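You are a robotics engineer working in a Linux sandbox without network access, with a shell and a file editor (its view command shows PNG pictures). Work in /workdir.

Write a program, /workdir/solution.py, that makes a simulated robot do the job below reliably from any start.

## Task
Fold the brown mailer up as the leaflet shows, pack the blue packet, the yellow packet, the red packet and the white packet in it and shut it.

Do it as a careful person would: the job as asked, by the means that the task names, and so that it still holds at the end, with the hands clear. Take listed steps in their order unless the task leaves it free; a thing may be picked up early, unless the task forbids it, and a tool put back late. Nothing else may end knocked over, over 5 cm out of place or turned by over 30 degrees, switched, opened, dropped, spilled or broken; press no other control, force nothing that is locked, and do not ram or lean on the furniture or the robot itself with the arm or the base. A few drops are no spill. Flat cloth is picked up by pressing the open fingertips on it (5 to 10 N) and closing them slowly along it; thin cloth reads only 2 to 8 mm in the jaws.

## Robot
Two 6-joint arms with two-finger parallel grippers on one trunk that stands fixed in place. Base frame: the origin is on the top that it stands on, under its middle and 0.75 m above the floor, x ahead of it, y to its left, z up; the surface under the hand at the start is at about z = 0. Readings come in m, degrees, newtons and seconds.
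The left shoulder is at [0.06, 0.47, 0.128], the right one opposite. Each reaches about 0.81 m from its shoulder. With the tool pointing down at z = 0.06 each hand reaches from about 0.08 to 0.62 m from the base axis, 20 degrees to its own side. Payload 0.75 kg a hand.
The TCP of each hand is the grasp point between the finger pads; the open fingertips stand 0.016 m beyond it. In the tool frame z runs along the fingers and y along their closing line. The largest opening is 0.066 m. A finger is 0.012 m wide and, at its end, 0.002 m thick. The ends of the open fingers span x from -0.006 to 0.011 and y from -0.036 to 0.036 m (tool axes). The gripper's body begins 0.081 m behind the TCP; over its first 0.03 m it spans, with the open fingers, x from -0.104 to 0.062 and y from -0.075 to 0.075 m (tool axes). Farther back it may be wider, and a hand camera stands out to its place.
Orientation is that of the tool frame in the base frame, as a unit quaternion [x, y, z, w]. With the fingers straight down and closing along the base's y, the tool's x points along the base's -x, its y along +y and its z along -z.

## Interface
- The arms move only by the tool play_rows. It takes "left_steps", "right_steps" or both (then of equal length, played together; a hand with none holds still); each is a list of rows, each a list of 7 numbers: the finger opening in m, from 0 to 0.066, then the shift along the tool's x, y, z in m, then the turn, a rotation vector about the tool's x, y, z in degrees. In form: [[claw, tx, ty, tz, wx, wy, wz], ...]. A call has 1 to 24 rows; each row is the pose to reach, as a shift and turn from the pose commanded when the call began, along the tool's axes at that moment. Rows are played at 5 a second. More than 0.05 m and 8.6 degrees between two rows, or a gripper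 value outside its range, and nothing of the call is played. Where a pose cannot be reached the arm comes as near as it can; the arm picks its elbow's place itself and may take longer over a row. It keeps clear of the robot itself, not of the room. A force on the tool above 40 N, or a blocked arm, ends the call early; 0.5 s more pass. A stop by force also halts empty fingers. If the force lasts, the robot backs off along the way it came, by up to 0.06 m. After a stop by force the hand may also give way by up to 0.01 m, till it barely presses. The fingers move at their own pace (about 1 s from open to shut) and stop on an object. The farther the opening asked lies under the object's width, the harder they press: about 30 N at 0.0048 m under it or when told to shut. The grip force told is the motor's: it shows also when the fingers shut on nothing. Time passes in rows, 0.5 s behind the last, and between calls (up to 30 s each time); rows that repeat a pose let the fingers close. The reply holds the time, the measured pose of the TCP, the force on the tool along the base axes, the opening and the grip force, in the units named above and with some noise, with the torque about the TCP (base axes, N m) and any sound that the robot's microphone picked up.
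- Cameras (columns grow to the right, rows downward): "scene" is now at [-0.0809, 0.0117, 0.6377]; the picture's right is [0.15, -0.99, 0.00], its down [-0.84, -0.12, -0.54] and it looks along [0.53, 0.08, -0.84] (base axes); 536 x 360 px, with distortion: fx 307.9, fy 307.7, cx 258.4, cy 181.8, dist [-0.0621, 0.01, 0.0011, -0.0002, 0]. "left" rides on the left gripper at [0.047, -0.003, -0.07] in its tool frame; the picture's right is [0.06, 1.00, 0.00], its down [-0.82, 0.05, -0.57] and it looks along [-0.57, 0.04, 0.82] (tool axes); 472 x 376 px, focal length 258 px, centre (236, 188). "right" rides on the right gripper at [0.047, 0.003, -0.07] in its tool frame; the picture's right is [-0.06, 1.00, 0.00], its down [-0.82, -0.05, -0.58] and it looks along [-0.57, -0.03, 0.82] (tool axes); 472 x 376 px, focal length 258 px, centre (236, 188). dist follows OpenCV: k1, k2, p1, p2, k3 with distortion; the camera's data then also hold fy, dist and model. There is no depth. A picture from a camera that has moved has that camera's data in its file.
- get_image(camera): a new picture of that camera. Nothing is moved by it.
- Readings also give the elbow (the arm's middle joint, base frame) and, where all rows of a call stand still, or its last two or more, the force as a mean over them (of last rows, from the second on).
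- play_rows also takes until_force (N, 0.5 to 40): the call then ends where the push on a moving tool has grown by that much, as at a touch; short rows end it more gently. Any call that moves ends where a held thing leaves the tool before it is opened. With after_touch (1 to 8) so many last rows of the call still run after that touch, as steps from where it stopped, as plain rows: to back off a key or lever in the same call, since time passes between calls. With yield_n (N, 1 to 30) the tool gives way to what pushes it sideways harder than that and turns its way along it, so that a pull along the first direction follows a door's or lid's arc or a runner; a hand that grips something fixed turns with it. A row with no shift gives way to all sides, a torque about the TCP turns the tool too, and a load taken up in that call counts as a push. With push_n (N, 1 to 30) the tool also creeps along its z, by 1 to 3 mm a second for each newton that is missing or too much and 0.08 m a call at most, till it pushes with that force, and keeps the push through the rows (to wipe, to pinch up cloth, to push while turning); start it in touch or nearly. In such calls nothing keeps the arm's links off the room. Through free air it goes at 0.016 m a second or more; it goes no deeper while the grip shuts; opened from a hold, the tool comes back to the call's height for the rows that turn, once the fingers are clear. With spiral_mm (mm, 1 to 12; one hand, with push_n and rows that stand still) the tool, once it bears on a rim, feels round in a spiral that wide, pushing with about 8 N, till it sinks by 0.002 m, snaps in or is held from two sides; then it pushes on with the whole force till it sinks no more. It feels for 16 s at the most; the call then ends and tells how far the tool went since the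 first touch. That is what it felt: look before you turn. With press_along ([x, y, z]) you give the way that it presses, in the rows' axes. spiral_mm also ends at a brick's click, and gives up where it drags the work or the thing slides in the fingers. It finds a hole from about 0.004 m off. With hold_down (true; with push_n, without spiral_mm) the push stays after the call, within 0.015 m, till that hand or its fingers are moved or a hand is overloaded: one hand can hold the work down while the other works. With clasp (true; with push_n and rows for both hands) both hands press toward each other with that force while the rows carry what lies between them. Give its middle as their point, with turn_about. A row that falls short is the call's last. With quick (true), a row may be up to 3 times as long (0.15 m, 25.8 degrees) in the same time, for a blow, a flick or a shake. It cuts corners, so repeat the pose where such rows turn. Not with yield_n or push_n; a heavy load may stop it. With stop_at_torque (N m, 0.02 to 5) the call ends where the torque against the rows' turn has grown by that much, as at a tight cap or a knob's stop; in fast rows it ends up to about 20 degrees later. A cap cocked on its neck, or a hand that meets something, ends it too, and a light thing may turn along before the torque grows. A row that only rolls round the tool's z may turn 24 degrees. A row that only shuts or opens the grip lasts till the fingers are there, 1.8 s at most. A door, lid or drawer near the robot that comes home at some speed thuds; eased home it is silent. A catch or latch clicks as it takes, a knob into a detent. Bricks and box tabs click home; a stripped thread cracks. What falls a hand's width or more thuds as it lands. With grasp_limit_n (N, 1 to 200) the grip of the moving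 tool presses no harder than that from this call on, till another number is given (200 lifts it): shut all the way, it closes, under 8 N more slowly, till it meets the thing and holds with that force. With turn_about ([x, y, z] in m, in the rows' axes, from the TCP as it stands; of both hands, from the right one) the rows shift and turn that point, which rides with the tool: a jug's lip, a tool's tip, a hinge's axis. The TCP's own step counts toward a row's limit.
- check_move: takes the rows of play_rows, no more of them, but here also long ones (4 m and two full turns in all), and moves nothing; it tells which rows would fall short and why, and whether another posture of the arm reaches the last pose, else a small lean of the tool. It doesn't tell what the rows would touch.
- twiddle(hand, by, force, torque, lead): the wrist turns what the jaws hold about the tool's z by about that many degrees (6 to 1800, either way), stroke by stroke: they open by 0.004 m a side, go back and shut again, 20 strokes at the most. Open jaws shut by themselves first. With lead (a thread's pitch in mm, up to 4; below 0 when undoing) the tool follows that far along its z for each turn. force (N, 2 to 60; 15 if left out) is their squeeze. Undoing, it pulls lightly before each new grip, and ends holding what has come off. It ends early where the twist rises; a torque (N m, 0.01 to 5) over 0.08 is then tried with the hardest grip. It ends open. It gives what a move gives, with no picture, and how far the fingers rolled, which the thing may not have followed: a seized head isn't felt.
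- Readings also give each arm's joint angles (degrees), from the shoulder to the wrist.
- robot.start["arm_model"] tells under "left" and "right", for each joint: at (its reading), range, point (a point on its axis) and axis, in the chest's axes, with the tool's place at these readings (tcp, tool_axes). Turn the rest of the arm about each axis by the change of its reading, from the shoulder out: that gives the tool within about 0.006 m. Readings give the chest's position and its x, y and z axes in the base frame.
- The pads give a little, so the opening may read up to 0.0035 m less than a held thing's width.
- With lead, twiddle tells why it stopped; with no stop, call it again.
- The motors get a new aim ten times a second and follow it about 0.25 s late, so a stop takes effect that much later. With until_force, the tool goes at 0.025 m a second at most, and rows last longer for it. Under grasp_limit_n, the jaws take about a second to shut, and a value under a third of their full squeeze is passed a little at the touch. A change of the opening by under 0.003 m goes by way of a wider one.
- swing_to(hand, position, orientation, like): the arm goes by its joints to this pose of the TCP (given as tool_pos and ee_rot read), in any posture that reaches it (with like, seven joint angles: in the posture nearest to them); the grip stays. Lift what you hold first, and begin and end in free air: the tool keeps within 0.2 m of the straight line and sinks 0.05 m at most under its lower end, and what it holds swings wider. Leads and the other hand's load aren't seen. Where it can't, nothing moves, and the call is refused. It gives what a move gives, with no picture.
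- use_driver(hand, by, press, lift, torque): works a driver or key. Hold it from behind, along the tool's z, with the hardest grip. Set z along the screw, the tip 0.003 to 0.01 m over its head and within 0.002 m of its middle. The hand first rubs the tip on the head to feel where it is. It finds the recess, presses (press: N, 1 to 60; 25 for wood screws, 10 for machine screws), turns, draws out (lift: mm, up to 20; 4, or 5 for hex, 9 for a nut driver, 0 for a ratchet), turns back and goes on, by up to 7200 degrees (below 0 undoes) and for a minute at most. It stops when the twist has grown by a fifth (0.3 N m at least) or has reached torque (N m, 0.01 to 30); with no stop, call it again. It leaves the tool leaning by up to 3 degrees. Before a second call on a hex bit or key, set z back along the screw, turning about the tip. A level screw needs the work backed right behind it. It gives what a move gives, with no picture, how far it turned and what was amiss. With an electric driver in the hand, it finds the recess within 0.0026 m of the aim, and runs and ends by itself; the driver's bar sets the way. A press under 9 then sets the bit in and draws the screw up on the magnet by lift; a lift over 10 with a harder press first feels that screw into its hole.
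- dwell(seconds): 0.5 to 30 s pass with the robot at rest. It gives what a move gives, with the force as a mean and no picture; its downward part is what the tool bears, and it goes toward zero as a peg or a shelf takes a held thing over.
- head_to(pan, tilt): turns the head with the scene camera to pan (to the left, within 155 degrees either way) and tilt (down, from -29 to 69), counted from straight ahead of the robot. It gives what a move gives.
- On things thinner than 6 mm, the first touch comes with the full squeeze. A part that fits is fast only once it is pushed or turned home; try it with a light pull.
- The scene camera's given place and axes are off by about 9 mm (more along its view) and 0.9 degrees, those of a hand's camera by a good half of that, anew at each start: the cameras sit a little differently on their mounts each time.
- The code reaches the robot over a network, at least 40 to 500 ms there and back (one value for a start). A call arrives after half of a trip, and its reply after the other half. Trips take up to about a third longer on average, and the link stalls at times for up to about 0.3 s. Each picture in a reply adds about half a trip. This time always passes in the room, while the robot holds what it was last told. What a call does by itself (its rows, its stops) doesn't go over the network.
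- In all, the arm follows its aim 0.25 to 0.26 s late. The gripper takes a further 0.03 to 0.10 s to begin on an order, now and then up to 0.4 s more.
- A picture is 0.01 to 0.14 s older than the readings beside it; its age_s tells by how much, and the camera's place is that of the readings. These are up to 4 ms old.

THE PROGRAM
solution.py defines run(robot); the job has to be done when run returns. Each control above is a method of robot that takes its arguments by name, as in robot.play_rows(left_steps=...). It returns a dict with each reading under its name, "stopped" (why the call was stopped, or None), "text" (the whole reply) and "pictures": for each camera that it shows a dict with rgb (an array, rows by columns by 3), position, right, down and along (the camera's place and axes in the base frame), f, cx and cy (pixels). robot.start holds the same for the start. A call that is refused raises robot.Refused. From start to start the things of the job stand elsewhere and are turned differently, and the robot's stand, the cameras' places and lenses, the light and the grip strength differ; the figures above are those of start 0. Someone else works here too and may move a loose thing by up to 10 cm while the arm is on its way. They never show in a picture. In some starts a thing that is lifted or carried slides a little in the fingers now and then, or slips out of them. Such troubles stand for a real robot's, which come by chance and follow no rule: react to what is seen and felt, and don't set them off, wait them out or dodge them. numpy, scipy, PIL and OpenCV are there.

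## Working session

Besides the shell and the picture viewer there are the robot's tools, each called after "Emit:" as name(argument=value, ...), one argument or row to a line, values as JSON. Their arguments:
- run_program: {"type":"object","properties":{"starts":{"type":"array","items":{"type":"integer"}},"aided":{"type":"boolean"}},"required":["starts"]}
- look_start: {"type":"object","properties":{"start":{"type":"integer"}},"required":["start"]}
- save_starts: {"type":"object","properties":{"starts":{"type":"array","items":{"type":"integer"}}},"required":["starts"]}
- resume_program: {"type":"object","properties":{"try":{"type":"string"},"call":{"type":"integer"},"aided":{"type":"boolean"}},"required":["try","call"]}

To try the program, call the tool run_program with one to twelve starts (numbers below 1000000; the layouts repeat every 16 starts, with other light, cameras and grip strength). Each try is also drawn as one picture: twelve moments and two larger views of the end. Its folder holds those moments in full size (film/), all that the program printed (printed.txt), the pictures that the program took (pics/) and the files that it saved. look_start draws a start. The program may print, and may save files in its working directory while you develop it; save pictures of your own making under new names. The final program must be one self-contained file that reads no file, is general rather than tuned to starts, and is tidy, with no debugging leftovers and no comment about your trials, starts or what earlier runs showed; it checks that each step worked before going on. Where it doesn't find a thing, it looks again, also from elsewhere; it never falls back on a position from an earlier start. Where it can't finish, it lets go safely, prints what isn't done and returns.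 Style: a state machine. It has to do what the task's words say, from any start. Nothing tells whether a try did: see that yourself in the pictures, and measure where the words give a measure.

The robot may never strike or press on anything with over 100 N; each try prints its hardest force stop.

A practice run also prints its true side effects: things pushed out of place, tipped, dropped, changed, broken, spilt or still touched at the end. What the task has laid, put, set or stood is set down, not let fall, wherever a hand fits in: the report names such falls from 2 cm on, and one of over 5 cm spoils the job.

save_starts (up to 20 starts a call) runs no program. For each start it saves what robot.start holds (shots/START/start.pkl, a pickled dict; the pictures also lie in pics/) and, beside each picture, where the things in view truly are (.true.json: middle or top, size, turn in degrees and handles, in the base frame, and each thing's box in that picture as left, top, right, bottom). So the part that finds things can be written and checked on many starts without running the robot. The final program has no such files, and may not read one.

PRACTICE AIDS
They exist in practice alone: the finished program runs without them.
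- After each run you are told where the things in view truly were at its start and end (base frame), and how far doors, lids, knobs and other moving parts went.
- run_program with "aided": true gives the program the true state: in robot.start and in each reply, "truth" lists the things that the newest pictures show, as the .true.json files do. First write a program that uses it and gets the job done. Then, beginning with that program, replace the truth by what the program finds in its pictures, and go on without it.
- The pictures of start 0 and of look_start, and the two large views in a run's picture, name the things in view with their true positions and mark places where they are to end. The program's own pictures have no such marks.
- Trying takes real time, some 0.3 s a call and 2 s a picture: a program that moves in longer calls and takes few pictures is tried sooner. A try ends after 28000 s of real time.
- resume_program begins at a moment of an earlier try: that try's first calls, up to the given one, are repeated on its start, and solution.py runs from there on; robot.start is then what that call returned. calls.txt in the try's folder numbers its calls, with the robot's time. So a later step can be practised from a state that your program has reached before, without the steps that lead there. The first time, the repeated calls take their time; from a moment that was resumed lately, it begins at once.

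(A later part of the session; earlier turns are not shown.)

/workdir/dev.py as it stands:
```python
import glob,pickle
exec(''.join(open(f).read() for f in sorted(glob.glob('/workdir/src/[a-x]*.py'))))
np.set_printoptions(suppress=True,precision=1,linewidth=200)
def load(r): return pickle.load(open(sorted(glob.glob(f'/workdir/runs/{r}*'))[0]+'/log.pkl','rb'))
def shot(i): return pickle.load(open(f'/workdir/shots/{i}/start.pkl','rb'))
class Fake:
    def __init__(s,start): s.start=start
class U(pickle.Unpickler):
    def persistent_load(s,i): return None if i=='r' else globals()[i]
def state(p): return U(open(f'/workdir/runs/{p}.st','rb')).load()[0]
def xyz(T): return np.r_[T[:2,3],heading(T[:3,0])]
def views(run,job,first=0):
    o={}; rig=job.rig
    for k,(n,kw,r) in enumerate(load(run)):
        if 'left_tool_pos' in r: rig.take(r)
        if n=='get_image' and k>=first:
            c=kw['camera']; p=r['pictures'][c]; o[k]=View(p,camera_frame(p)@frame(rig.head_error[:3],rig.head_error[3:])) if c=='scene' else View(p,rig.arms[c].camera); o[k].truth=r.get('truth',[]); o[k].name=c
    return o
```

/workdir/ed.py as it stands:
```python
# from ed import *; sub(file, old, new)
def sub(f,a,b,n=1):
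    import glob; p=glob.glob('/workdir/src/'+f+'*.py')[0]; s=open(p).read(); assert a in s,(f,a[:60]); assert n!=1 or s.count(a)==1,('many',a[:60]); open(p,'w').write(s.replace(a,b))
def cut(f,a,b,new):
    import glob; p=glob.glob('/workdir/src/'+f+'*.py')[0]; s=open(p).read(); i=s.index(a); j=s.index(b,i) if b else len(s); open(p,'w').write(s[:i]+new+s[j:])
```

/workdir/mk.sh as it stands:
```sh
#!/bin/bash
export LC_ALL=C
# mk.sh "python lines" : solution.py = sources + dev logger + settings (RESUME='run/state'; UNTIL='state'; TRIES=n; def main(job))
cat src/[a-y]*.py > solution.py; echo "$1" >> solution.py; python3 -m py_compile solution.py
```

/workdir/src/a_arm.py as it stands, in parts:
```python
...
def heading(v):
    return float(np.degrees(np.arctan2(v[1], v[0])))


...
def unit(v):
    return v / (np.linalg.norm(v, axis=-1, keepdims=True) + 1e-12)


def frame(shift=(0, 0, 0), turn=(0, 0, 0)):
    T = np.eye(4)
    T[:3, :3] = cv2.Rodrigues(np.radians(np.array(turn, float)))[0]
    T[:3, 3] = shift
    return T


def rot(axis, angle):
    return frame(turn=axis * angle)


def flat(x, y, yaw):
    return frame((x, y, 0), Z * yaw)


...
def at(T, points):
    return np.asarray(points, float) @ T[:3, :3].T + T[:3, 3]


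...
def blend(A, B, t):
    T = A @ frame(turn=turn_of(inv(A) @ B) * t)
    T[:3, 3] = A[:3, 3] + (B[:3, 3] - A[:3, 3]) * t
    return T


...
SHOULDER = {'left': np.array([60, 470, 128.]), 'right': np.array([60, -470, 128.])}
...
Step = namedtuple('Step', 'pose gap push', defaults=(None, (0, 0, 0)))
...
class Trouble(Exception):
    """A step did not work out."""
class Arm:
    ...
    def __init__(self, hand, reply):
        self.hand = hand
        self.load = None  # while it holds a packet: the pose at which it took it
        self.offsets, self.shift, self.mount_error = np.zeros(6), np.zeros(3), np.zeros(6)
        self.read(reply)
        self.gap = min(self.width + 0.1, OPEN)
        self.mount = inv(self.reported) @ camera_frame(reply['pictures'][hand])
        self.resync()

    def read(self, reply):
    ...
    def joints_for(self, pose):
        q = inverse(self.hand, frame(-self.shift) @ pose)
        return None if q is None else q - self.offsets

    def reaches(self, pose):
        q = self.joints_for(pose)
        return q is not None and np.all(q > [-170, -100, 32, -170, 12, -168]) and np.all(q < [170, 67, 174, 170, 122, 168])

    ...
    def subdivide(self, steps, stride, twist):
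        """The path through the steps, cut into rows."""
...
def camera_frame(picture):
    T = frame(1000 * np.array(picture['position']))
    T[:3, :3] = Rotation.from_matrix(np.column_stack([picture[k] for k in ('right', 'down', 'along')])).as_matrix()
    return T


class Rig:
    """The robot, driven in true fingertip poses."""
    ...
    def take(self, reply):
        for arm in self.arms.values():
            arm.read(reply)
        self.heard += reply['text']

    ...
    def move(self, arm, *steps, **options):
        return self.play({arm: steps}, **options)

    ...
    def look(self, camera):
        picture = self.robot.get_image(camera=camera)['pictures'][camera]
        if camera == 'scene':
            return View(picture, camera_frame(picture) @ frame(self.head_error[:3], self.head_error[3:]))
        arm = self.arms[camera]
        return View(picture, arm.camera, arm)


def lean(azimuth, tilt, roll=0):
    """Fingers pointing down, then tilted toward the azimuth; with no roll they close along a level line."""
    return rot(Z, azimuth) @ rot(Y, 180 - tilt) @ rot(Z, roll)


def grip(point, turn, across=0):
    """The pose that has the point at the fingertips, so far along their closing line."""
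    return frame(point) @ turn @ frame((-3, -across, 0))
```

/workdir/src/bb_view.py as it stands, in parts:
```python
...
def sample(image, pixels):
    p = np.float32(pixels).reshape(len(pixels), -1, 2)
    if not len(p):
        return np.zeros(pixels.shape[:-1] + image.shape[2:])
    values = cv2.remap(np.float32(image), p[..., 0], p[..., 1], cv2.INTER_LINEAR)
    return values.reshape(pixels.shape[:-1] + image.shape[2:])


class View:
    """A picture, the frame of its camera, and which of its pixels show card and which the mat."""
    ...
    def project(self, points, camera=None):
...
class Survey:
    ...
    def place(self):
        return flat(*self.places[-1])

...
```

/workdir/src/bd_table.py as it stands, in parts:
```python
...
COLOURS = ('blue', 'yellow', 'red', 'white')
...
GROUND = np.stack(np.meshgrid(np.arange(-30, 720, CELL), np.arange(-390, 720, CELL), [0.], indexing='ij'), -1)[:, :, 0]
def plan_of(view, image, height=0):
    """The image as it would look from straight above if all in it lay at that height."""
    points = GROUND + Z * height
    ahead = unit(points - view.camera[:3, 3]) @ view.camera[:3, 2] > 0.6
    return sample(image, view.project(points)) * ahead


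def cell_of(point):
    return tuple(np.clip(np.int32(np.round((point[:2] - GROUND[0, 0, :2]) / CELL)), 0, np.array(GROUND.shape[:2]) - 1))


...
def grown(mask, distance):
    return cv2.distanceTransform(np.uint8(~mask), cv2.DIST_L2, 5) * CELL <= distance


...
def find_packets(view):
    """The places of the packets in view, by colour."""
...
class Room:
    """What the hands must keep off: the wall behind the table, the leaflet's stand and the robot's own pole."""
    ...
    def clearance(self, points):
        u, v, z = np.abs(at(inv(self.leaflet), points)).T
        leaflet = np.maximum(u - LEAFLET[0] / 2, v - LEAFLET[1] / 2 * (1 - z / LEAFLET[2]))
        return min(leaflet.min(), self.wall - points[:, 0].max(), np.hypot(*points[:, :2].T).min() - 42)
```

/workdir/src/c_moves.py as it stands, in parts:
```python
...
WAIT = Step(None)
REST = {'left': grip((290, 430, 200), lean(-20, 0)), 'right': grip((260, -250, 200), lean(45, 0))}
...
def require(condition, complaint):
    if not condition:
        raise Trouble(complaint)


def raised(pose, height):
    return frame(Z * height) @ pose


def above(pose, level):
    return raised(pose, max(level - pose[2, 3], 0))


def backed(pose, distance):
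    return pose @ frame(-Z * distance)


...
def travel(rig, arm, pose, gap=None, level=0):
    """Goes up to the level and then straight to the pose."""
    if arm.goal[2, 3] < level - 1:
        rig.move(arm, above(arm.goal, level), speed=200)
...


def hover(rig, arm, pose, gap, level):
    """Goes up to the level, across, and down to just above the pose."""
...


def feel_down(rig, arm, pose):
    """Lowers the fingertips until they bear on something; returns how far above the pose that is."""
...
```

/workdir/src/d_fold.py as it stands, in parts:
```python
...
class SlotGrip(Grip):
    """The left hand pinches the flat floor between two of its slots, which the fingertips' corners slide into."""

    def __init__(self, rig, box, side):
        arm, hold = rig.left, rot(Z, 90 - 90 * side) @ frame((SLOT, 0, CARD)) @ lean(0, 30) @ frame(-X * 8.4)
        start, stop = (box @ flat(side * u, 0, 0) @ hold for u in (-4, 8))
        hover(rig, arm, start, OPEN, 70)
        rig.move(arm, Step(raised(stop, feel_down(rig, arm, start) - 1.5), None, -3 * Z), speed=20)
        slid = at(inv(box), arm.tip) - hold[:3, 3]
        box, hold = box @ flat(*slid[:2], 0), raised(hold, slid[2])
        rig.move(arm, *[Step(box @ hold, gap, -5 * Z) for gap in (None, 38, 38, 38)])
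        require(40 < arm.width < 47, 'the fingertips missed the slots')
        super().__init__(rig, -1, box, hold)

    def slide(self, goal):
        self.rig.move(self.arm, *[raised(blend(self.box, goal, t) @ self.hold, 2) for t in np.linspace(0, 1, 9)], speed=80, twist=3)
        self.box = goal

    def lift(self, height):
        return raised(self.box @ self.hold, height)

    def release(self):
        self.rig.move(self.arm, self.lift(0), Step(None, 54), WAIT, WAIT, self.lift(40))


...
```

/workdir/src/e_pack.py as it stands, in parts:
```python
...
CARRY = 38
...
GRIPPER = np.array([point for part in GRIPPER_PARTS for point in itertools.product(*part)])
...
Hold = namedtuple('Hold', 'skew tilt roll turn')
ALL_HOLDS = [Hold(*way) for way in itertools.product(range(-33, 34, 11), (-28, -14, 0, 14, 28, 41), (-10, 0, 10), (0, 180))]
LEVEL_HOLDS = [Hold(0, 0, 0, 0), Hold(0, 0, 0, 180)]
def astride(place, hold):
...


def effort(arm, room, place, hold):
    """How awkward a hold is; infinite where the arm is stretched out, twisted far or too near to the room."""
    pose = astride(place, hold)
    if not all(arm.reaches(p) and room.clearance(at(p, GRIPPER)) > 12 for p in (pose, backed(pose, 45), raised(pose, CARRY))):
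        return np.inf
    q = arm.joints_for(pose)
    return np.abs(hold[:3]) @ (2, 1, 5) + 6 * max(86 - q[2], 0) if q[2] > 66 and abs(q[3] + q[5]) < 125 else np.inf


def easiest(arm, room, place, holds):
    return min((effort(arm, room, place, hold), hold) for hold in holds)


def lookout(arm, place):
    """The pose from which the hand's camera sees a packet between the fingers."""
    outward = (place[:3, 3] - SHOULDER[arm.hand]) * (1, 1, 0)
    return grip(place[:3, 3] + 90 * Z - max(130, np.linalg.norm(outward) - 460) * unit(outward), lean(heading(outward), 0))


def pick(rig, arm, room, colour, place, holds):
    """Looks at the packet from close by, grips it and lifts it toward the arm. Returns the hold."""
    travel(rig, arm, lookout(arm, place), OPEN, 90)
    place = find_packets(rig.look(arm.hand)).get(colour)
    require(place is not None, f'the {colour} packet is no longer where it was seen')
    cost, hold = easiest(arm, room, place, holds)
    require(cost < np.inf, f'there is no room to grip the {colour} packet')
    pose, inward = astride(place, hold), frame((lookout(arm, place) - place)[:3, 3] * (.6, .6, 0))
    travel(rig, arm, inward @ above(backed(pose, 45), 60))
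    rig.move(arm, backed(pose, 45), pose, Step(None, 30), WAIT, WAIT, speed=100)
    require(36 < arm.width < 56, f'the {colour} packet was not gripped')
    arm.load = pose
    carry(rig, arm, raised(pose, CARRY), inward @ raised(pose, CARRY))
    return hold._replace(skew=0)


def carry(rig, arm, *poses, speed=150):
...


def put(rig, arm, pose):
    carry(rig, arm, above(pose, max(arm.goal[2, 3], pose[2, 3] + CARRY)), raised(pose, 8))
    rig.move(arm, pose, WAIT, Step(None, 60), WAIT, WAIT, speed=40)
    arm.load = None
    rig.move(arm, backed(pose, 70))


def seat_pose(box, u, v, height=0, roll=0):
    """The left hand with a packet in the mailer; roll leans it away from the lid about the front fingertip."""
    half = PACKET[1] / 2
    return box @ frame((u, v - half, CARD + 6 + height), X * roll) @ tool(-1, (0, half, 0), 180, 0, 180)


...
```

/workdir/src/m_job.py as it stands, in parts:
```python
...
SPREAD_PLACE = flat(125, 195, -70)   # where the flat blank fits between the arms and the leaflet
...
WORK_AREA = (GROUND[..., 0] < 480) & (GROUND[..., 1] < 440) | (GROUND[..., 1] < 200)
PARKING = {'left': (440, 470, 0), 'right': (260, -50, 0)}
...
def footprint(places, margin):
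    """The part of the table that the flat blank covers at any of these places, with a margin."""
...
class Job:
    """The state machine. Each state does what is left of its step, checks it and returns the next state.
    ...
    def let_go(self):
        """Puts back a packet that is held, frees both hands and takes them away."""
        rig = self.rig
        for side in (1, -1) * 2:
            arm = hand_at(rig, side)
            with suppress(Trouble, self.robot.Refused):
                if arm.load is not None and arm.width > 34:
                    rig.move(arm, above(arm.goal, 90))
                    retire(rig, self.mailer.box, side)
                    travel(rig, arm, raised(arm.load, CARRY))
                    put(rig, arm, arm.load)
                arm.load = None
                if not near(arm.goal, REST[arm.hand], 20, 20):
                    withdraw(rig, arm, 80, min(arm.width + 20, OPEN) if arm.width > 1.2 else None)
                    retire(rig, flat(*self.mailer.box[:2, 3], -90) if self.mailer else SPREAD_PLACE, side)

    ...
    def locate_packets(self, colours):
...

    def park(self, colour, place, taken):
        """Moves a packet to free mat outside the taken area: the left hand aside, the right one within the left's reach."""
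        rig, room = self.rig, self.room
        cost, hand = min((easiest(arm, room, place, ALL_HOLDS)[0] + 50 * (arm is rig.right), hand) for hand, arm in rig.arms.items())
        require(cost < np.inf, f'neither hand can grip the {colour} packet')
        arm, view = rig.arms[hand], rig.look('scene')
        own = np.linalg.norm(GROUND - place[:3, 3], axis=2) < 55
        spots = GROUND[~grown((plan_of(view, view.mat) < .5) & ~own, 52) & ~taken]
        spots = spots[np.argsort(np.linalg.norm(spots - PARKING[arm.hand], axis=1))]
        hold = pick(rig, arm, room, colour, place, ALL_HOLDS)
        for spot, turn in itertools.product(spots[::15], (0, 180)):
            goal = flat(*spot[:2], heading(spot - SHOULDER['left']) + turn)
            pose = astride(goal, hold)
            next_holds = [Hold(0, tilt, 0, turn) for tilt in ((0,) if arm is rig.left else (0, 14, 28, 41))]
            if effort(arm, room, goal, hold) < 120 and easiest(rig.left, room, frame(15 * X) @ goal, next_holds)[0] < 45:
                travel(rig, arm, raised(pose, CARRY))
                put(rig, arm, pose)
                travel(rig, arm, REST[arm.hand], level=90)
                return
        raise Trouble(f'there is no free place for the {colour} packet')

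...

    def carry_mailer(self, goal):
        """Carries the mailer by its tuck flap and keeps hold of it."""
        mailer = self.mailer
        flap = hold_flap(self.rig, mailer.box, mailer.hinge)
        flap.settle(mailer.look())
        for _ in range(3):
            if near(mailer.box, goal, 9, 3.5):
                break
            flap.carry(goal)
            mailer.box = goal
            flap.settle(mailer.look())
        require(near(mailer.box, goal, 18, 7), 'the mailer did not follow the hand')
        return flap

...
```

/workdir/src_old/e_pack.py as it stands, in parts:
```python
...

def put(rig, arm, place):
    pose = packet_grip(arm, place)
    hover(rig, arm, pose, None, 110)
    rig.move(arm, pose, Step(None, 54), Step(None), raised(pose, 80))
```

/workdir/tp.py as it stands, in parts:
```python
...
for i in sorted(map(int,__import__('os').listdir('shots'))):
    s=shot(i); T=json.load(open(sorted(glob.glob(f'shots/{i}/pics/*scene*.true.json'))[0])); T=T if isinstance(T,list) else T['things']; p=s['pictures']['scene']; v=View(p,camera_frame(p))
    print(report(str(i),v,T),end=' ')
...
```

```bash
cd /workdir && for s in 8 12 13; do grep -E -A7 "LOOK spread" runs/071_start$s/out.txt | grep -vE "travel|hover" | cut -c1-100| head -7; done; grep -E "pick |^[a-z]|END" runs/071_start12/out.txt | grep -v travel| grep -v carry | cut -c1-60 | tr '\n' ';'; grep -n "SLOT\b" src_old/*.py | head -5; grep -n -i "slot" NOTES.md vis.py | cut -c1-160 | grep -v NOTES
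```

```text
57 LOOK spread_blank q197 184,201,97 err -0.2,2.8,0.0
60  .feel_down l e-2,-1,-2 F-1,3,9 w63.6 
61  .feel_down l e-3,-1,-0 F-3,7,11 w65.2 
62  .__init__<spread_blank l e1,1,0 F-7,19,15 w65.2 M187,192,2/98/0
63  .__init__<spread_blank l e1,0,-1 F0,0,3 w41.2 M187,191,2/97/0
65  .slide l e-0,0,0 F3,-8,-5 w41.2 M153,197,3/14/1
--
72 LOOK spread_blank q213 86,284,-88 err -8.2,-4.4,0.9
75  .feel_down l e-0,1,-2 F2,-1,4 w64.2 
76  .feel_down l e1,1,-2 F3,-1,5 w64.2 
77  .feel_down l e1,0,-1 F4,-2,6 w64.2 
78  .__init__<spread_blank l e-0,2,1 F3,25,20 w64.0 M95,279,2/-89/0
79  .__init__<spread_blank l e-0,1,0 F1,-9,-0 w41.2 M94,280,2/-88/0
57 LOOK spread_blank q210 215,246,-66 err 0.6,-1.7,0.3
60  .feel_down l e-1,3,-1 F1,1,10 w66.1 
61  .feel_down l e-0,2,1 F-3,7,16 w66.1 
62  .__init__<spread_blank l e-1,5,-0 F-10,18,15 w65.8 M215,245,2/-66/0
63  .__init__<spread_blank l e-2,2,-0 F5,-9,1 w41.2 M214,247,2/-66/0
64  .slide l e2,3,-2 F-1,9,3 w41.2 M124,199,2/-70/0
46  .pick l e1,2,0 F2,-2,5 w40.0 ;61  .pick l e1,-1,1 F-5,12,3 w40.2 ;123  .pick r e-0,-1,-1 F-0,0,6 w40.0 ;138  .pick r e1,-0,-2 F3,4,5 w40.0 ;153  .pick r e0,-0,-2 F1,2,6 w40.0 ;168  .pick r e-1,-1,-4 F-3,-5,1 w40.0 ;183  .pick r e1,-0,-3 F1,1,6 w40.0 ;198  .pick r e1,1,-1 F1,2,6 w40.0 ;213  .pick r e-1,-0,-3 F1,2,6 w40.0 ;228  .pick r e1,1,-1 F1,1,6 w40.0 ;243  .pick r e-0,1,-1 F1,1,6 w40.0 ;258  .pick r e-1,0,-2 F0,1,4 w40.0 ;273  .pick r e0,-0,-1 F-1,-1,4 w40.0 ;288  .pick r e0,1,-1 F1,2,6 w40.0 ;clear work area: the packets are still in the way;END M131,197,2/-71/0 b -84,419,-118 y 311,39,-179 r 110,449,;src_old/d_fold.py:6:SLOT, WALL_CREASE, EAR_CREASE, EAR = 101.4, 66.5, 104.7, 62.8
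src_old/d_fold.py:19:        self.hold = frame((side * SLOT - 4, 0, CARD)) @ lean(0, 30) @ frame(-X * 8.4)
src_old/d_fold.py:24:        self.hold = frame((side * SLOT + 4, 0, 0)) @ lean(0, 30) @ frame(-X * 8.4)
```

```bash
cd /workdir && cat > t1.py <<'E'
exec(open('dev.py').read())
o=[]
for s,first in((12,270),(13,112)):
    j=state('071_start%d/clear_work_area'%s); V=views('071_start%d'%s,j,first); v=[v for v in V.values() if v.name=='scene'][-1]
    im=np.uint8(sample(v.rgb,v.project(GROUND))); taken=footprint([j.mailer.box], 62) | grown(WORK_AREA, 12) & (GROUND[..., 1] > 20)
    free=~grown(plan_of(v,v.mat)<.5,52)&~taken; im[free]=im[free]//2+(100,0,100); o.append(im[::-1,::-1])
cv2.imwrite('v/m.png',np.hstack(o)[...,::-1])
E
python3 t1.py
```

```text
(no output)
```

View /workdir/v/m.png

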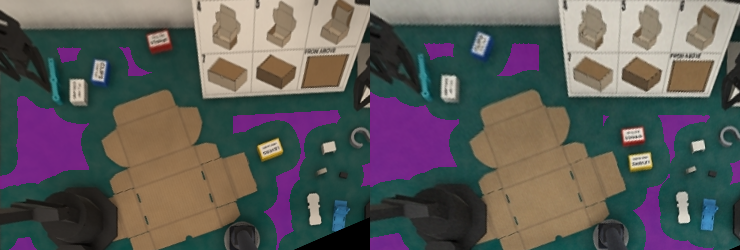

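```bash
cd /workdir && cat > t1.py <<'E'
exec(open('dev.py').read())
j=state('071_start13/clear_work_area'); V=views('071_start13',j,112); v=[v for v in V.values() if v.name=='left'][-1]; a=j.rig.left
P=find_packets(v)['red']; c,h=easiest(a,j.room,P,ALL_HOLDS); print(xyz(P),c,h,easiest(j.rig.right,j.room,P,ALL_HOLDS),j.room.wall); h=h._replace(skew=0)
for spot in ((350,480,0),(300,600,0),(380,650,0)):
  for turn in (0,180):
    g=flat(*spot[:2],heading(spot-SHOULDER['left'])+turn); print(spot,turn,effort(a,j.room,g,h),a.joints_for(astride(g,h)),a.joints_for(backed(astride(g,h),45)),effort(a,j.room,g,Hold(0,0,0,turn)))
E
python3 t1.py
```

```text
[303.7 -67.3  97. ] 41 Hold(skew=0, tilt=41, roll=0, turn=180) (np.float64(6.176307415741803), Hold(skew=0, tilt=0, roll=0, turn=0)) 647.0
(350, 480, 0) 0 inf [  1.6  28.9 100.4   1.3  92.6 174.8] [  1.6  29.8  90.8   1.3 101.3 174.8] 0
(350, 480, 0) 180 inf [   1.5  -10.6  161.1  180.5   12.3 -184.5] [  1.4 -28.1 163.6   4.7   4.4  -8.8] 0
(300, 600, 0) 0 inf [ 28.1  26.4 105.    1.3  90.5 174.8] [ 28.1  27.   95.8   1.3  99.1 174.8] 0
(300, 600, 0) 180 inf [  28.   -14.   164.4  180.6   12.2 -184.6] [ 27.9 -33.4 166.4   3.2   6.9  -7.2] 0
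(380, 650, 0) 0 inf [ 29.   41.1  77.3   1.3 103.5 174.8] [ 29.   44.1  64.6   1.3 113.2 174.8] 0
(380, 650, 0) 180 inf [  29.     1.6  146.2  180.8    9.5 -184.7] [  29.   -10.8  150.   156.1    1.  -160.1] 0
```

```bash
cd /workdir && cat > e.py <<'E'
from ed import *
cut('d_',"        start, stop = (box @ flat(side * u","    def slide","""        hover(rig, arm, box @ hold, 62, 70)
        height = feel_down(rig, arm, box @ hold)
        aim = frame((arm.goal[:3, 3] - arm.tip) * (1, 1, 0) + Z * height) @ box
        for u in (0, -2, 2, -4, 4, -6, 6):
            def fingers(shift, gap, z=0):
                return Step(aim @ frame((u + shift, 0, z)) @ hold, gap, (z == 0) * -7 * Z)

            rig.move(arm, raised(arm.goal, 4), fingers(0, 62, 5), WAIT, WAIT, fingers(0, 62, 1), fingers(0, 62),
                     fingers(2.5, 55), fingers(-2.5, 48), *[fingers(0, 38)] * 3, speed=30)
            if 40 < arm.width < 47:
                super().__init__(rig, -1, box, frame((u, 0, height)) @ hold)
                return
        raise Trouble('the fingertips missed the slots')

""")
sub('d_',"which the fingertips' corners slide into","which the fingertips' corners sink into")
cut('m_',"        cost, hand = min((easiest","        own = ","""        left, right = (easiest(arm, room, place, ALL_HOLDS)[0] for arm in rig.arms.values())
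        require(min(left, right) < np.inf, f'neither hand can grip the {colour} packet')
        arm, view = rig.left if left < max(right, 90) else rig.right, rig.look('scene')
""")
cut('m_',"        for spot, turn in itertools.product(spots","                travel(rig, arm, raised","""        next_holds = [level._replace(tilt=tilt) for level in LEVEL_HOLDS for tilt in ((0,) if arm is rig.left else (14, 28, 41))]
        for spot, turn in itertools.product(spots[::15], (0, 35, -35, 70, -70)):
            goal = flat(*spot[:2], heading(spot - SHOULDER['left']) + turn)
            goal = min(goal, goal @ rot(Z, 180), key=lambda goal: effort(arm, room, goal, hold))
            pose = astride(goal, hold)
            if effort(arm, room, goal, hold) < 120 and easiest(rig.left, room, frame(15 * X) @ goal, next_holds)[0] < 45:
""")
sub('e_',"if q[2] > 66 and abs(q[3] + q[5]) < 125 else","if q[2] > 66 and q[4] > 25 and abs(q[3] + q[5]) < 125 else")
E
python3 e.py; cat > tk.py <<'E'
exec(open('dev.py').read()); import json,time
def fake_play(self, paths, speed=130, twist=6.0, **o):
    for a,p in paths.items():
        for st in a.subdivide(p,speed/5,twist):
            q0=a.goal_q.copy(); a.aim(st); a.q=a.goal_q.copy(); a.width=42 if st.gap==30 else st.gap
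            if not a.reaches(st.pose): msg['lim']=a.q.round().tolist()
            if np.abs(a.q-q0).max()>25: msg['jump']=a.q.round().tolist()
            c=job.room.clearance(at(st.pose,GRIPPER))
            if c<10: msg['clear']=min(round(c),msg.get('clear',99))
            if a.load is not None: last[:]=[a.hand[0],st.pose]
Rig.play=fake_play; last=[]
for i in range(16):
    s=shot(i); p=s['pictures']['scene']; v=View(p,camera_frame(p)); T=json.load(open(sorted(glob.glob(f'shots/{i}/pics/*scene*.true.json'))[0])); T=T if isinstance(T,list) else T['things']
    job=Job(Fake(s)); job.room=R=Room(v); R.wall=640
    T={t['name'][:-7]:flat(1000*t['centre'][0],1000*t['centre'][1],t['yaw']) for t in T if t['name'].endswith('packet')}
    find_packets=lambda v:T; Rig.look=lambda s,c:v; po=plan_of
    plan_of=lambda *a: np.all([np.linalg.norm(GROUND-P[:3,3],axis=2)>35 for P in T.values()],0)&(np.abs(GROUND[...,:2]-(475,548))>(70,10)).any(2)&(GROUND[...,0]>200)
    for a in job.rig.arms.values(): a.aim(Step(REST[a.hand],66,0*Z)); a.q=a.goal_q.copy()
    o=[]
    for k in range(9):
        L=[(c,P) for c,P in T.items() if WORK_AREA[cell_of(P[:3,3])]]
        if not L: break
        c,P=max(L,key=lambda e:e[1][1,3]); msg={}; t=time.time()
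        try: job.park(c,P,footprint([SPREAD_PLACE],62)|grown(WORK_AREA,12)&(GROUND[...,1]>20))
        except Trouble as e: o.append(str(e)); break
        T[c]=flat(*last[1][:2,3],heading(last[1][:3,1])+90); o.append(last[0]+(str(msg) if msg else '')+('%ds'%(time.time()-t) if time.time()-t>3 else ''))
    print(i,*o); plan_of=po
E
python3 tk.py
```

```text
0 l l r l
1 l l
2 l l l
3 l{'clear': 4} l
4 l l l
5 l l l
6 l l r l
7 l l{'clear': -6} r l
8 l r l l{'clear': -17}
9 l l l{'clear': -22}
10 l l l{'clear': 2} r l
11 l l
12 l l r l
13 l there is no free place for the yellow packet
14 l l
15 l l l
```

```bash
cd /workdir && sed -i "s/if c<10: msg\['clear'\]=min(round(c),msg.get('clear',99))/if c<10: msg['clear']=min((round(c),st.pose[:3,3].round().tolist(),a.load is not None),msg.get('clear',(99,)))/; s/for i in range(16)/for i in map(int,__import__('sys').argv[1:] or range(16))/; s/except Trouble as e: o.append(str(e))/except Trouble as e: o.append(str(e)+str([easiest(a,R,P,ALL_HOLDS) for a in job.rig.arms.values()]))/" tk.py && python3 tk.py 3 7 8 9 10 13
```

```text
3 l{'clear': (4, [477.0, 471.0, 65.0], False)} l
7 l l{'clear': (-6, [99.0, 53.0, 90.0], False)} r l
8 l r l l{'clear': (-17, [140.0, -33.0, 57.0], False)}
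9 l l l{'clear': (-22, [109.0, 12.0, 58.0], False)}
10 l l l{'clear': (2, [94.0, 70.0, 87.0], False)} r l
13 l there is no free place for the yellow packet[(np.float64(116.24191606783748), Hold(skew=0, tilt=0, roll=0, turn=0)), (np.int64(22), Hold(skew=11, tilt=0, roll=0, turn=0))]
```

```bash
cd /workdir && cat > e.py <<'E'
from ed import *
cut('e_','def effort','def easiest','''def lookout(arm, place):
    """The pose from which the hand's camera sees a packet between the fingers."""
    outward = (place[:3, 3] - SHOULDER[arm.hand]) * (1, 1, 0)
    return grip(place[:3, 3] + 90 * Z - max(130, np.linalg.norm(outward) - 460) * unit(outward), lean(heading(outward), 0))


def approach(arm, place, hold):
    """The poses on the way from the lookout to a packet, and those on the way back with it."""
    pose, inward = astride(place, hold), frame((lookout(arm, place) - place)[:3, 3] * (.6, .6, 0))
    return [inward @ above(backed(pose, 45), 60), backed(pose, 45), pose], [raised(pose, CARRY), inward @ raised(pose, CARRY)]


def effort(arm, room, place, hold):
    """How awkward a hold is; infinite where the arm is stretched out, twisted far or too near to the room."""
    way_in, way_out = approach(arm, place, hold)
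    if not all(arm.reaches(pose) and room.clearance(at(pose, GRIPPER)) > 12 for pose in way_out + way_in + [lookout(arm, place)]):
        return np.inf
    q = arm.joints_for(way_in[-1])
    return np.abs(hold[:3]) @ (2, 1, 5) + 6 * max(86 - q[2], 0) if q[2] > 66 and abs(q[3] + q[5]) < 125 else np.inf


''')
cut('e_','''def lookout(arm, place):
    """The pose from which the hand's camera sees a packet between the fingers."""
    outward = (place[:3, 3] - SHOULDER[arm.hand]) * (1, 1, 0)
    return grip(place[:3, 3] + 90 * Z - max(130, np.linalg.norm(outward) - 460) * unit(outward), lean(heading(outward), 0))


def pick''','(rig, arm, room, colour','def pick')
cut('e_','    pose, inward = astride(place, hold), frame((lookout(arm, place) - place)[:3, 3] * (.6, .6, 0))\n    travel','    return hold._','''    way_in, way_out = approach(arm, place, hold)
    travel(rig, arm, way_in[0])
    rig.move(arm, *way_in[1:], Step(None, 30), WAIT, WAIT, speed=100)
    require(36 < arm.width < 56, f'the {colour} packet was not gripped')
    arm.load = way_in[-1]
    carry(rig, arm, *way_out)
''')
sub('e_',"rig.move(arm, backed(pose, 70))","rig.move(arm, backed(pose, 45))")
cut('m_',"    def park(","    def carry_mailer",'''    def hand_for(self, place):
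        left, right = (easiest(arm, self.room, place, ALL_HOLDS)[0] for arm in self.rig.arms.values())
        return self.rig.left if left <= max(right, 90) else self.rig.right

    def park(self, colour, place, taken):
        """Moves a packet to free mat outside the taken area, if possible where the left hand can easily take it up."""
        rig, room, arm = self.rig, self.room, self.hand_for(place)
        view = rig.look('scene')
        own = np.linalg.norm(GROUND - place[:3, 3], axis=2) < 55
        spots = GROUND[~grown((plan_of(view, view.mat) < .5) & ~own, 52) & ~taken]
        spots = spots[np.argsort(np.linalg.norm(spots - PARKING[arm.hand], axis=1))]
        hold = pick(rig, arm, room, colour, place, ALL_HOLDS)
        next_holds = [level._replace(tilt=tilt) for level in LEVEL_HOLDS for tilt in ((0,) if arm is rig.left else (14, 28, 41))]
        for limit, spot, turn in itertools.product((45, np.inf), spots[:1500:15], (0, 35, -35, 70, -70)):
            goal = flat(*spot[:2], heading(spot - SHOULDER['left']) + turn)
            goal = min(goal, goal @ rot(Z, 180), key=lambda goal: effort(arm, room, goal, hold))
            if effort(arm, room, goal, hold) < 120 and all(
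                    easiest(rig.left, room, frame(x * X) @ goal, next_holds)[0] <= limit for x in (12, -12)):
                travel(rig, arm, raised(astride(goal, hold), CARRY))
                put(rig, arm, astride(goal, hold))
                travel(rig, arm, REST[arm.hand], level=90)
                return
        raise Trouble(f'there is no free place for the {colour} packet')

    def clear(self, area, taken):
        """Parks all packets that lie in the area, first those that the left hand can take."""
        for _ in range(3 * len(COLOURS)):
            packets = [entry for entry in self.locate_packets(COLOURS).items() if area[cell_of(entry[1][:3, 3])]]
            if not packets:
                return
            self.park(*max(packets, key=lambda entry: (self.hand_for(entry[1]) is self.rig.left, entry[1][1, 3])), taken)
        raise Trouble('the packets are still in the way')

''')
E
python3 e.py; python3 tk.py
```

```text
0 l l r l{'lim': [-20.0, 3.0, 133.0, -67.0, 12.0, 79.0], 'jump': [-29.0, 2.0, 134.0, -53.0, 6.0, 59.0]}
1 l l
2 l l l
3 l l
4 l l l
5 l l l
6 l l r l
7 l r l r l
8 l r l r l
9 l l l{'clear': (3, [117.0, -3.0, 49.0], True)}
10 l l r l r l
11 l l
12 l l r l
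13 l r l{'jump': [-58.0, 12.0, 117.0, -51.0, 20.0, 68.0]} r l
14 l l
15 l l l
```

```bash
cd /workdir && cat > e.py <<'E'
from ed import *
cut('e_','    pose, inward = astride(place, hold)','def effort','''    pose, look = astride(place, hold), lookout(arm, place)
    inward, lifted = frame((look - place)[:3, 3] * (.6, .6, 0)), raised(pose, CARRY)
    return ([inward @ above(backed(pose, 45), 60), backed(pose, 45), pose],
            [lifted, inward @ lifted, raised(look, lifted[2, 3] - look[2, 3])])


''')
sub('e_',"way_out + way_in + [lookout(arm, place)]","way_out + way_in")
sub('e_',"    arm.load = way_in[-1]\n","    arm.load = place @ rot(Z, hold.skew), hold._replace(skew=0)\n")
sub('e_',"    return hold._replace(skew=0)\n","")
sub('e_',"lifts it toward the arm. Returns the hold.","lifts it toward the arm.")
cut('e_','def put','def seat_pose','''def put(rig, arm, place):
    (_, off, pose), way_out = approach(arm, place, arm.load[1])
    travel(rig, arm, way_out[-1])
    carry(rig, arm, *way_out[::-1], raised(pose, 8))
    rig.move(arm, pose, WAIT, Step(None, 60), WAIT, WAIT, speed=40)
    arm.load = None
    rig.move(arm, off, above(off, 60), lookout(arm, place), speed=200, twist=8)
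    travel(rig, arm, REST[arm.hand])


''')
sub('m_',"        hold = pick(rig, arm, room, colour, place, ALL_HOLDS)\n","        pick(rig, arm, room, colour, place, ALL_HOLDS)\n        _, hold = arm.load\n")
cut('m_',"                travel(rig, arm, raised(astride","        raise Trouble(f'there is no free","                return put(rig, arm, goal)\n")
sub('m_',"""                    travel(rig, arm, raised(arm.load, CARRY))
                    put(rig, arm, arm.load)""","                    put(rig, arm, arm.load[0])")
sub('a_',"the pose at which it took it","where that lay, and the hold on it")
E
python3 e.py; python3 tk.py | tr '\n' ';'; ./mk.sh "TRIES=2"
```

```text
0 l l r l;1 l l;2 l l l;3 l l;4 l l l;5 l l l;6 l l r l;7 l r l r l;8 l r l r l;9 l l l{'clear': (3, [117.0, -3.0, 49.0], True)};10 l l r l r l;11 l l;12 l l r l;13 l r l{'jump': [-61.0, 17.0, 108.0, -27.0, 25.0, 39.0]} r l;14 l l;15 l l l;
```

```bash
cd /workdir && cat > e.py <<'E'
from ed import *
cut('e_','    return ([inward @ above','def effort','''    upright = raised(look, lifted[2, 3] - look[2, 3])
    return ([inward @ above(backed(pose, 45), 60), backed(pose, 45), pose],
            [lifted] + [blend(inward @ lifted, upright, t) for t in (0, .5, 1)])


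''')
E
python3 e.py; python3 tk.py 9 13 4| tr '\n' ';'; ./mk.sh "TRIES=2"
```

```text
9 l l r{'clear': (5, [114.0, -86.0, 56.0], False)} l;13 l r4s l{'jump': [-61.0, 17.0, 108.0, -27.0, 25.0, 39.0]} r l;4 l l l;
```

Emit:
run_program(
  starts=[0,4,8,13],
  aided=true,
)

```text
start 0: the program ran to its end; ended at 561 s after 307 calls; force stops 0; side effects: none; picture: runs/072_start0/film.png
truly, at the start (base frame, m): brown mailer middle [0.141, 0.218, 0.002], turned -96.0 degrees; blue packet middle [0.536, 0.188, 0.008], turned -158.0 degrees; brown mailer inside top [0.145, 0.217, 0.003], turned -96.0 degrees; yellow packet middle [0.277, -0.032, 0.008], turned -87.0 degrees; red packet middle [0.482, 0.345, 0.008], turned 49.0 degrees; white packet middle [0.112, -0.126, 0.008], turned -33.0 degrees; leaflet middle [0.494, -0.56, 0.133], turned -90.0 degrees; large grey hook middle [0.301, -0.376, 0.005], turned -10.0 degrees; brown mailer left back ear middle [0.251, 0.342, 0.002], turned to 0.0 degrees (shut 90.0, open 0.0); brown mailer left lid wing middle [0.348, 0.319, 0.002], turned to 0.0 degrees (shut 90.0, open 0.0); brown mailer left wall top middle [0.158, 0.392, 0.002], turned to 0.0 degrees (shut 90.0, open 0.0); brown mailer left outer wall middle [0.155, 0.357, 0.002], turned to 0.0 degrees (shut 90.0, open 0.0); brown mailer left inner wall middle [0.162, 0.426, 0.002], turned to 0.0 degrees (shut 90.0, open 0.0); white neck cover middle [0.275, -0.26, 0.007], turned -78.0 degrees; brown mailer back wall middle [0.239, 0.208, 0.002], turned to -0.0 degrees (shut 90.0, open 0.0); brown mailer lid middle [0.335, 0.199, 0.002], turned to -0.0 degrees (shut 90.0, open 0.0)
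truly, at the end (base frame, m): brown mailer middle [0.233, 0.086, 0.002], turned -89.0 degrees; blue packet middle [0.348, 0.478, 0.008], turned -139.0 degrees; brown mailer inside top [0.237, 0.086, 0.003], turned -89.0 degrees; yellow packet middle [0.487, 0.41, 0.008], turned -8.0 degrees; red packet middle [0.436, 0.478, 0.008], turned 0.0 degrees; white packet middle [0.395, 0.571, 0.008], turned -164.0 degrees; brown mailer left front ear middle [0.151, 0.22, 0.029], turned to -7.0 degrees (shut 90.0, open 0.0); brown mailer left inner wall middle [0.231, 0.296, 0.002], turned to 0.4 degrees (shut 90.0, open 0.0); brown mailer left wall top middle [0.231, 0.261, 0.002], turned to 0.6 degrees (shut 90.0, open 0.0); brown mailer left outer wall middle [0.231, 0.226, 0.002], turned to 0.0 degrees (shut 90.0, open 0.0); white neck cover middle [0.275, -0.26, 0.007], turned -78.0 degrees; wide steel spring middle [0.2, -0.235, 0.01], turned -70.0 degrees; brown mailer left back ear middle [0.312, 0.222, 0.028], turned to 0.8 degrees (shut 90.0, open 0.0); black grip pad middle [0.195, -0.305, 0.004], turned -105.0 degrees; large grey hook middle [0.301, -0.376, 0.005], turned -10.0 degrees; brown mailer right inner wall middle [0.236, -0.123, 0.002], turned to -0.0 degrees (shut 90.0, open 0.0)
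truly, parts that move: brown mailer left back ear turns from 90 (shut) to 0 (open) degrees: 0 at the start, 0 to 1.4 on the way, 0.8 at the end; brown mailer left lid wing turns from 90 (shut) to 0 (open) degrees: 0 at the start, 0 to 0.5 on the way, 0.4 at the end; brown mailer left wall top turns from 90 (shut) to 0 (open) degrees: 0 at the start, 0 to 0.7 on the way, 0.6 at the end; brown mailer left outer wall turns from 90 (shut) to 0 (open) degrees: 0 at the start, 0 to 1.1 on the way, 0 at the end; brown mailer left inner wall turns from 90 (shut) to 0 (open) degrees: 0 at the start, 0 to 0.4 on the way, 0.4 at the end; brown mailer back wall turns from 90 (shut) to 0 (open) degrees: -0 at the start, -0.5 to 140.6 on the way, 61.9 at the end; brown mailer lid turns from 90 (shut) to 0 (open) degrees: -0 at the start, -0.2 to 0.6 on the way, -0.2 at the end; brown mailer tuck flap turns from 90 (shut) to 0 (open) degrees: -0 at the start, -1.5 to 0.9 on the way, -1.5 at the end

start 4: the program ran to its end; ended at 243 s after 111 calls; force stops 0; side effects: none; picture: runs/072_start4/film.png
truly, at the start (base frame, m): brown mailer middle [0.233, 0.37, 0.002], turned -91.0 degrees; blue packet middle [0.597, 0.291, 0.008], turned -121.0 degrees; brown mailer inside top [0.237, 0.37, 0.003], turned -91.0 degrees; yellow packet middle [0.302, 0.02, 0.008], turned -47.0 degrees; red packet middle [0.363, 0.104, 0.008], turned 11.0 degrees; white packet middle [0.157, 0.046, 0.008], turned -5.0 degrees; leaflet middle [0.494, -0.51, 0.133], turned -90.0 degrees; large grey hook middle [0.301, -0.326, 0.005], turned -10.0 degrees; brown mailer back wall middle [0.331, 0.368, 0.002], turned to -0.0 degrees (shut 90.0, open 0.0); brown mailer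 lid middle [0.428, 0.366, 0.002], turned to 0.0 degrees (shut 90.0, open 0.0); brown mailer left lid wing middle [0.432, 0.486, 0.002], turned to 0.0 degrees (shut 90.0, open 0.0); brown mailer left back ear middle [0.333, 0.503, 0.002], turned to 0.0 degrees (shut 90.0, open 0.0); white hanger frame middle [0.157, -0.51, 0.01], turned -90.0 degrees; brown mailer tuck flap middle [0.52, 0.363, 0.002], turned to -0.0 degrees (shut 90.0, open 0.0); brown mailer left outer wall middle [0.237, 0.51, 0.002], turned to 0.0 degrees (shut 90.0, open 0.0); white neck cover middle [0.275, -0.21, 0.007], turned -78.0 degrees
truly, at the end (base frame, m): brown mailer middle [0.233, 0.37, 0.002], turned -91.0 degrees; blue packet middle [0.396, 0.575, 0.018], turned 16.0 degrees; brown mailer inside top [0.237, 0.37, 0.003], turned -91.0 degrees; yellow packet middle [0.302, 0.02, 0.008], turned -47.0 degrees; red packet middle [0.357, 0.655, 0.008], turned -147.0 degrees; white packet middle [0.158, 0.046, 0.008], turned -4.0 degrees; white neck cover middle [0.275, -0.21, 0.007], turned -78.0 degrees; brown mailer back wall middle [0.331, 0.368, 0.002], turned to -0.0 degrees (shut 90.0, open 0.0); wide steel spring middle [0.2, -0.185, 0.01], turned -70.0 degrees; large grey hook middle [0.301, -0.326, 0.005], turned -10.0 degrees; black grip pad middle [0.195, -0.255, 0.004], turned -105.0 degrees; brown mailer left back ear middle [0.333, 0.503, 0.002], turned to 0.0 degrees (shut 90.0, open 0.0); brown mailer left outer wall middle [0.237, 0.51, 0.002], turned to 0.0 degrees (shut 90.0, open 0.0); brown mailer left wall top middle [0.238, 0.545, 0.002], turned to 0.0 degrees (shut 90.0, open 0.0); brown mailer lid middle [0.428, 0.366, 0.002], turned to 0.0 degrees (shut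 90.0, open 0.0); brown mailer left lid wing middle [0.432, 0.486, 0.002], turned to 0.0 degrees (shut 90.0, open 0.0)
truly, parts that move: brown mailer back wall turns from 90 (shut) to 0 (open) degrees: -0 at the start, -0 to -0 on the way, -0 at the end; brown mailer lid turns from 90 (shut) to 0 (open) degrees: 0 at the start, 0 to 0 on the way, 0 at the end; brown mailer left lid wing turns from 90 (shut) to 0 (open) degrees: 0 at the start, 0 to 0 on the way, 0 at the end; brown mailer left back ear turns from 90 (shut) to 0 (open) degrees: 0 at the start, 0 to 0 on the way, 0 at the end; brown mailer tuck flap turns from 90 (shut) to 0 (open) degrees: -0 at the start, -0 to -0 on the way, -0 at the end; brown mailer left outer wall turns from 90 (shut) to 0 (open) degrees: 0 at the start, 0 to 0 on the way, 0 at the end; brown mailer left wall top turns from 90 (shut) to 0 (open) degrees: 0 at the start, 0 to 0 on the way, 0 at the end; brown mailer left inner wall turns from 90 (shut) to 0 (open) degrees: 0 at the start, 0 to 0 on the way, 0 at the end

start 8: the program ran to its end; ended at 649 s after 299 calls; force stops 0; side effects: none; picture: runs/072_start8/film.png
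truly, at the start (base frame, m): brown mailer middle [0.185, 0.199, 0.002], turned 97.0 degrees; blue packet middle [0.505, 0.399, 0.008], turned -85.0 degrees; brown mailer inside top [0.181, 0.198, 0.003], turned 97.0 degrees; yellow packet middle [0.167, -0.12, 0.008], turned 136.0 degrees; red packet middle [0.362, 0.032, 0.008], turned 59.0 degrees; white packet middle [0.31, -0.111, 0.008], turned 47.0 degrees; leaflet middle [0.494, -0.56, 0.133], turned -90.0 degrees; large grey hook middle [0.301, -0.376, 0.005], turned -10.0 degrees; white neck cover middle [0.275, -0.26, 0.007], turned -78.0 degrees; brown mailer front wall middle [0.282, 0.211, 0.002], turned to 0.0 degrees (shut 90.0, open 0.0); brown mailer right front ear middle [0.264, 0.345, 0.002], turned to -0.0 degrees (shut 90.0, open 0.0); black grip pad middle [0.195, -0.305, 0.004], turned -105.0 degrees; white hanger frame middle [0.157, -0.56, 0.01], turned -90.0 degrees; small grey hook middle [0.28, -0.708, 0.006], turned 10.0 degrees; brown mailer right outer wall middle [0.168, 0.338, 0.002], turned to 0.0 degrees (shut 90.0, open 0.0); brown mailer right wall top middle [0.163, 0.372, 0.002], turned to 0.0 degrees (shut 90.0, open 0.0)
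truly, at the end (base frame, m): brown mailer middle [0.238, 0.081, 0.002], turned -90.0 degrees; blue packet middle [0.505, 0.399, 0.008], turned -85.0 degrees; brown mailer inside top [0.242, 0.081, 0.003], turned -90.0 degrees; yellow packet middle [0.414, 0.562, 0.018], turned 44.0 degrees; red packet middle [0.444, 0.468, 0.008], turned 0.0 degrees; white packet middle [0.355, 0.451, 0.008], turned 32.0 degrees; white neck cover middle [0.275, -0.26, 0.007], turned -78.0 degrees; wide steel spring middle [0.2, -0.235, 0.01], turned -70.0 degrees; black grip pad middle [0.195, -0.305, 0.004], turned -105.0 degrees; large grey hook middle [0.301, -0.376, 0.005], turned -10.0 degrees; brown mailer right inner wall middle [0.238, -0.128, 0.002], turned to 0.0 degrees (shut 90.0, open 0.0); brown mailer right lid wing middle [0.364, -0.04, 0.117], turned to 0.4 degrees (shut 90.0, open 0.0); brown mailer left lid wing middle [0.365, 0.202, 0.117], turned to 0.6 degrees (shut 90.0, open 0.0); brown mailer left inner wall middle [0.239, 0.291, 0.002], turned to 0.2 degrees (shut 90.0, open 0.0); brown mailer right wall top middle [0.238, -0.093, 0.002], turned to 0.0 degrees (shut 90.0, open 0.0); white hanger lever middle [0.094, -0.216, 0.004], turned -85.0 degrees
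truly, parts that move: brown mailer front wall turns from 90 (shut) to 0 (open) degrees: 0 at the start, 0 to 144.2 on the way, 70.3 at the end; brown mailer right front ear turns from 90 (shut) to 0 (open) degrees: -0 at the start, -36.3 to 170.2 on the way, 91.5 at the end; brown mailer right outer wall turns from 90 (shut) to 0 (open) degrees: 0 at the start, 0 to 3 on the way, 0.5 at the end; brown mailer right wall top turns from 90 (shut) to 0 (open) degrees: 0 at the start, 0 to 0.1 on the way, 0 at the end; brown mailer right inner wall turns from 90 (shut) to 0 (open) degrees: 0 at the start, 0 to 0 on the way, 0 at the end; brown mailer right back ear turns from 90 (shut) to 0 (open) degrees: 0 at the start, -31.5 to 163 on the way, 83.9 at the end; brown mailer left front ear turns from 90 (shut) to 0 (open) degrees: -0 at the start, -19 to 1 on the way, -6.8 at the end; brown mailer left outer wall turns from 90 (shut) to 0 (open) degrees: 0 at the start, 0 to 0.7 on the way, 0.1 at the end

start 13: the program ran to its end; ended at 306 s after 149 calls; force stops 0; side effects: none; picture: runs/072_start13/film.png
truly, at the start (base frame, m): brown mailer middle [0.215, 0.248, 0.002], turned -67.0 degrees; blue packet middle [0.568, 0.38, 0.008], turned -21.0 degrees; brown mailer inside top [0.218, 0.25, 0.003], turned -67.0 degrees; yellow packet middle [0.104, -0.054, 0.008], turned -47.0 degrees; red packet middle [0.304, -0.067, 0.008], turned 98.0 degrees; white packet middle [0.545, 0.187, 0.008], turned 44.0 degrees; leaflet middle [0.494, -0.56, 0.133], turned -90.0 degrees; brown mailer left lid wing middle [0.347, 0.437, 0.002], turned to 0.0 degrees (shut 90.0, open 0.0); large grey hook middle [0.301, -0.376, 0.005], turned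 -10.0 degrees; brown mailer lid middle [0.393, 0.325, 0.002], turned to 0.0 degrees (shut 90.0, open 0.0); brown mailer tuck flap middle [0.478, 0.362, 0.002], turned to -0.0 degrees (shut 90.0, open 0.0); brown mailer left back ear middle [0.25, 0.41, 0.002], turned to 0.0 degrees (shut 90.0, open 0.0); teal dryer arm middle [0.475, 0.548, 0.008], turned -173.0 degrees; brown mailer back wall middle [0.305, 0.287, 0.002], turned to -0.0 degrees (shut 90.0, open 0.0); white neck cover middle [0.275, -0.26, 0.007], turned -78.0 degrees; brown mailer right lid wing middle [0.443, 0.215, 0.002], turned to 0.0 degrees (shut 90.0, open 0.0)
truly, at the end (base frame, m): brown mailer middle [0.122, 0.194, 0.002], turned -70.0 degrees; blue packet middle [0.568, 0.38, 0.008], turned -21.0 degrees; brown mailer inside top [0.126, 0.195, 0.003], turned -70.0 degrees; yellow packet middle [0.225, -0.088, 0.008], turned 132.0 degrees; red packet middle [0.304, -0.067, 0.008], turned 98.0 degrees; white packet middle [0.553, 0.176, 0.008], turned 62.0 degrees; white neck cover middle [0.275, -0.26, 0.007], turned -78.0 degrees; wide steel spring middle [0.2, -0.235, 0.01], turned -70.0 degrees; brown mailer left lid wing middle [0.266, 0.374, 0.002], turned to 0.4 degrees (shut 90.0, open 0.0); black grip pad middle [0.195, -0.305, 0.004], turned -105.0 degrees; large grey hook middle [0.301, -0.376, 0.005], turned -10.0 degrees; brown mailer left back ear middle [0.167, 0.353, 0.002], turned to 0.4 degrees (shut 90.0, open 0.0); brown mailer lid middle [0.305, 0.26, 0.002], turned to -0.0 degrees (shut 90.0, open 0.0); brown mailer tuck flap middle [0.392, 0.291, 0.002], turned to -0.0 degrees (shut 90.0, open 0.0); white hanger lever middle [0.094, -0.216, 0.004], turned -85.0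 degrees; blue hanger jaw middle [0.074, -0.293, 0.012], turned -96.0 degrees
truly, parts that move: brown mailer left lid wing turns from 90 (shut) to 0 (open) degrees: 0 at the start, 0 to 0.4 on the way, 0.4 at the end; brown mailer lid turns from 90 (shut) to 0 (open) degrees: 0 at the start, 0 to 0 on the way, -0 at the end; brown mailer tuck flap turns from 90 (shut) to 0 (open) degrees: -0 at the start, -0 to -0 on the way, -0 at the end; brown mailer left back ear turns from 90 (shut) to 0 (open) degrees: 0 at the start, 0 to 0.4 on the way, 0.4 at the end; brown mailer back wall turns from 90 (shut) to 0 (open) degrees: -0 at the start, -0.1 to -0 on the way, -0 at the end; brown mailer right lid wing turns from 90 (shut) to 0 (open) degrees: 0 at the start, 0 to 0.1 on the way, 0.1 at the end; brown mailer left outer wall turns from 90 (shut) to 0 (open) degrees: 0 at the start, 0 to 0 on the way, 0 at the end; brown mailer left wall top turns from 90 (shut) to 0 (open) degrees: 0 at the start, 0 to 0.1 on the way, 0.1 at the end
```

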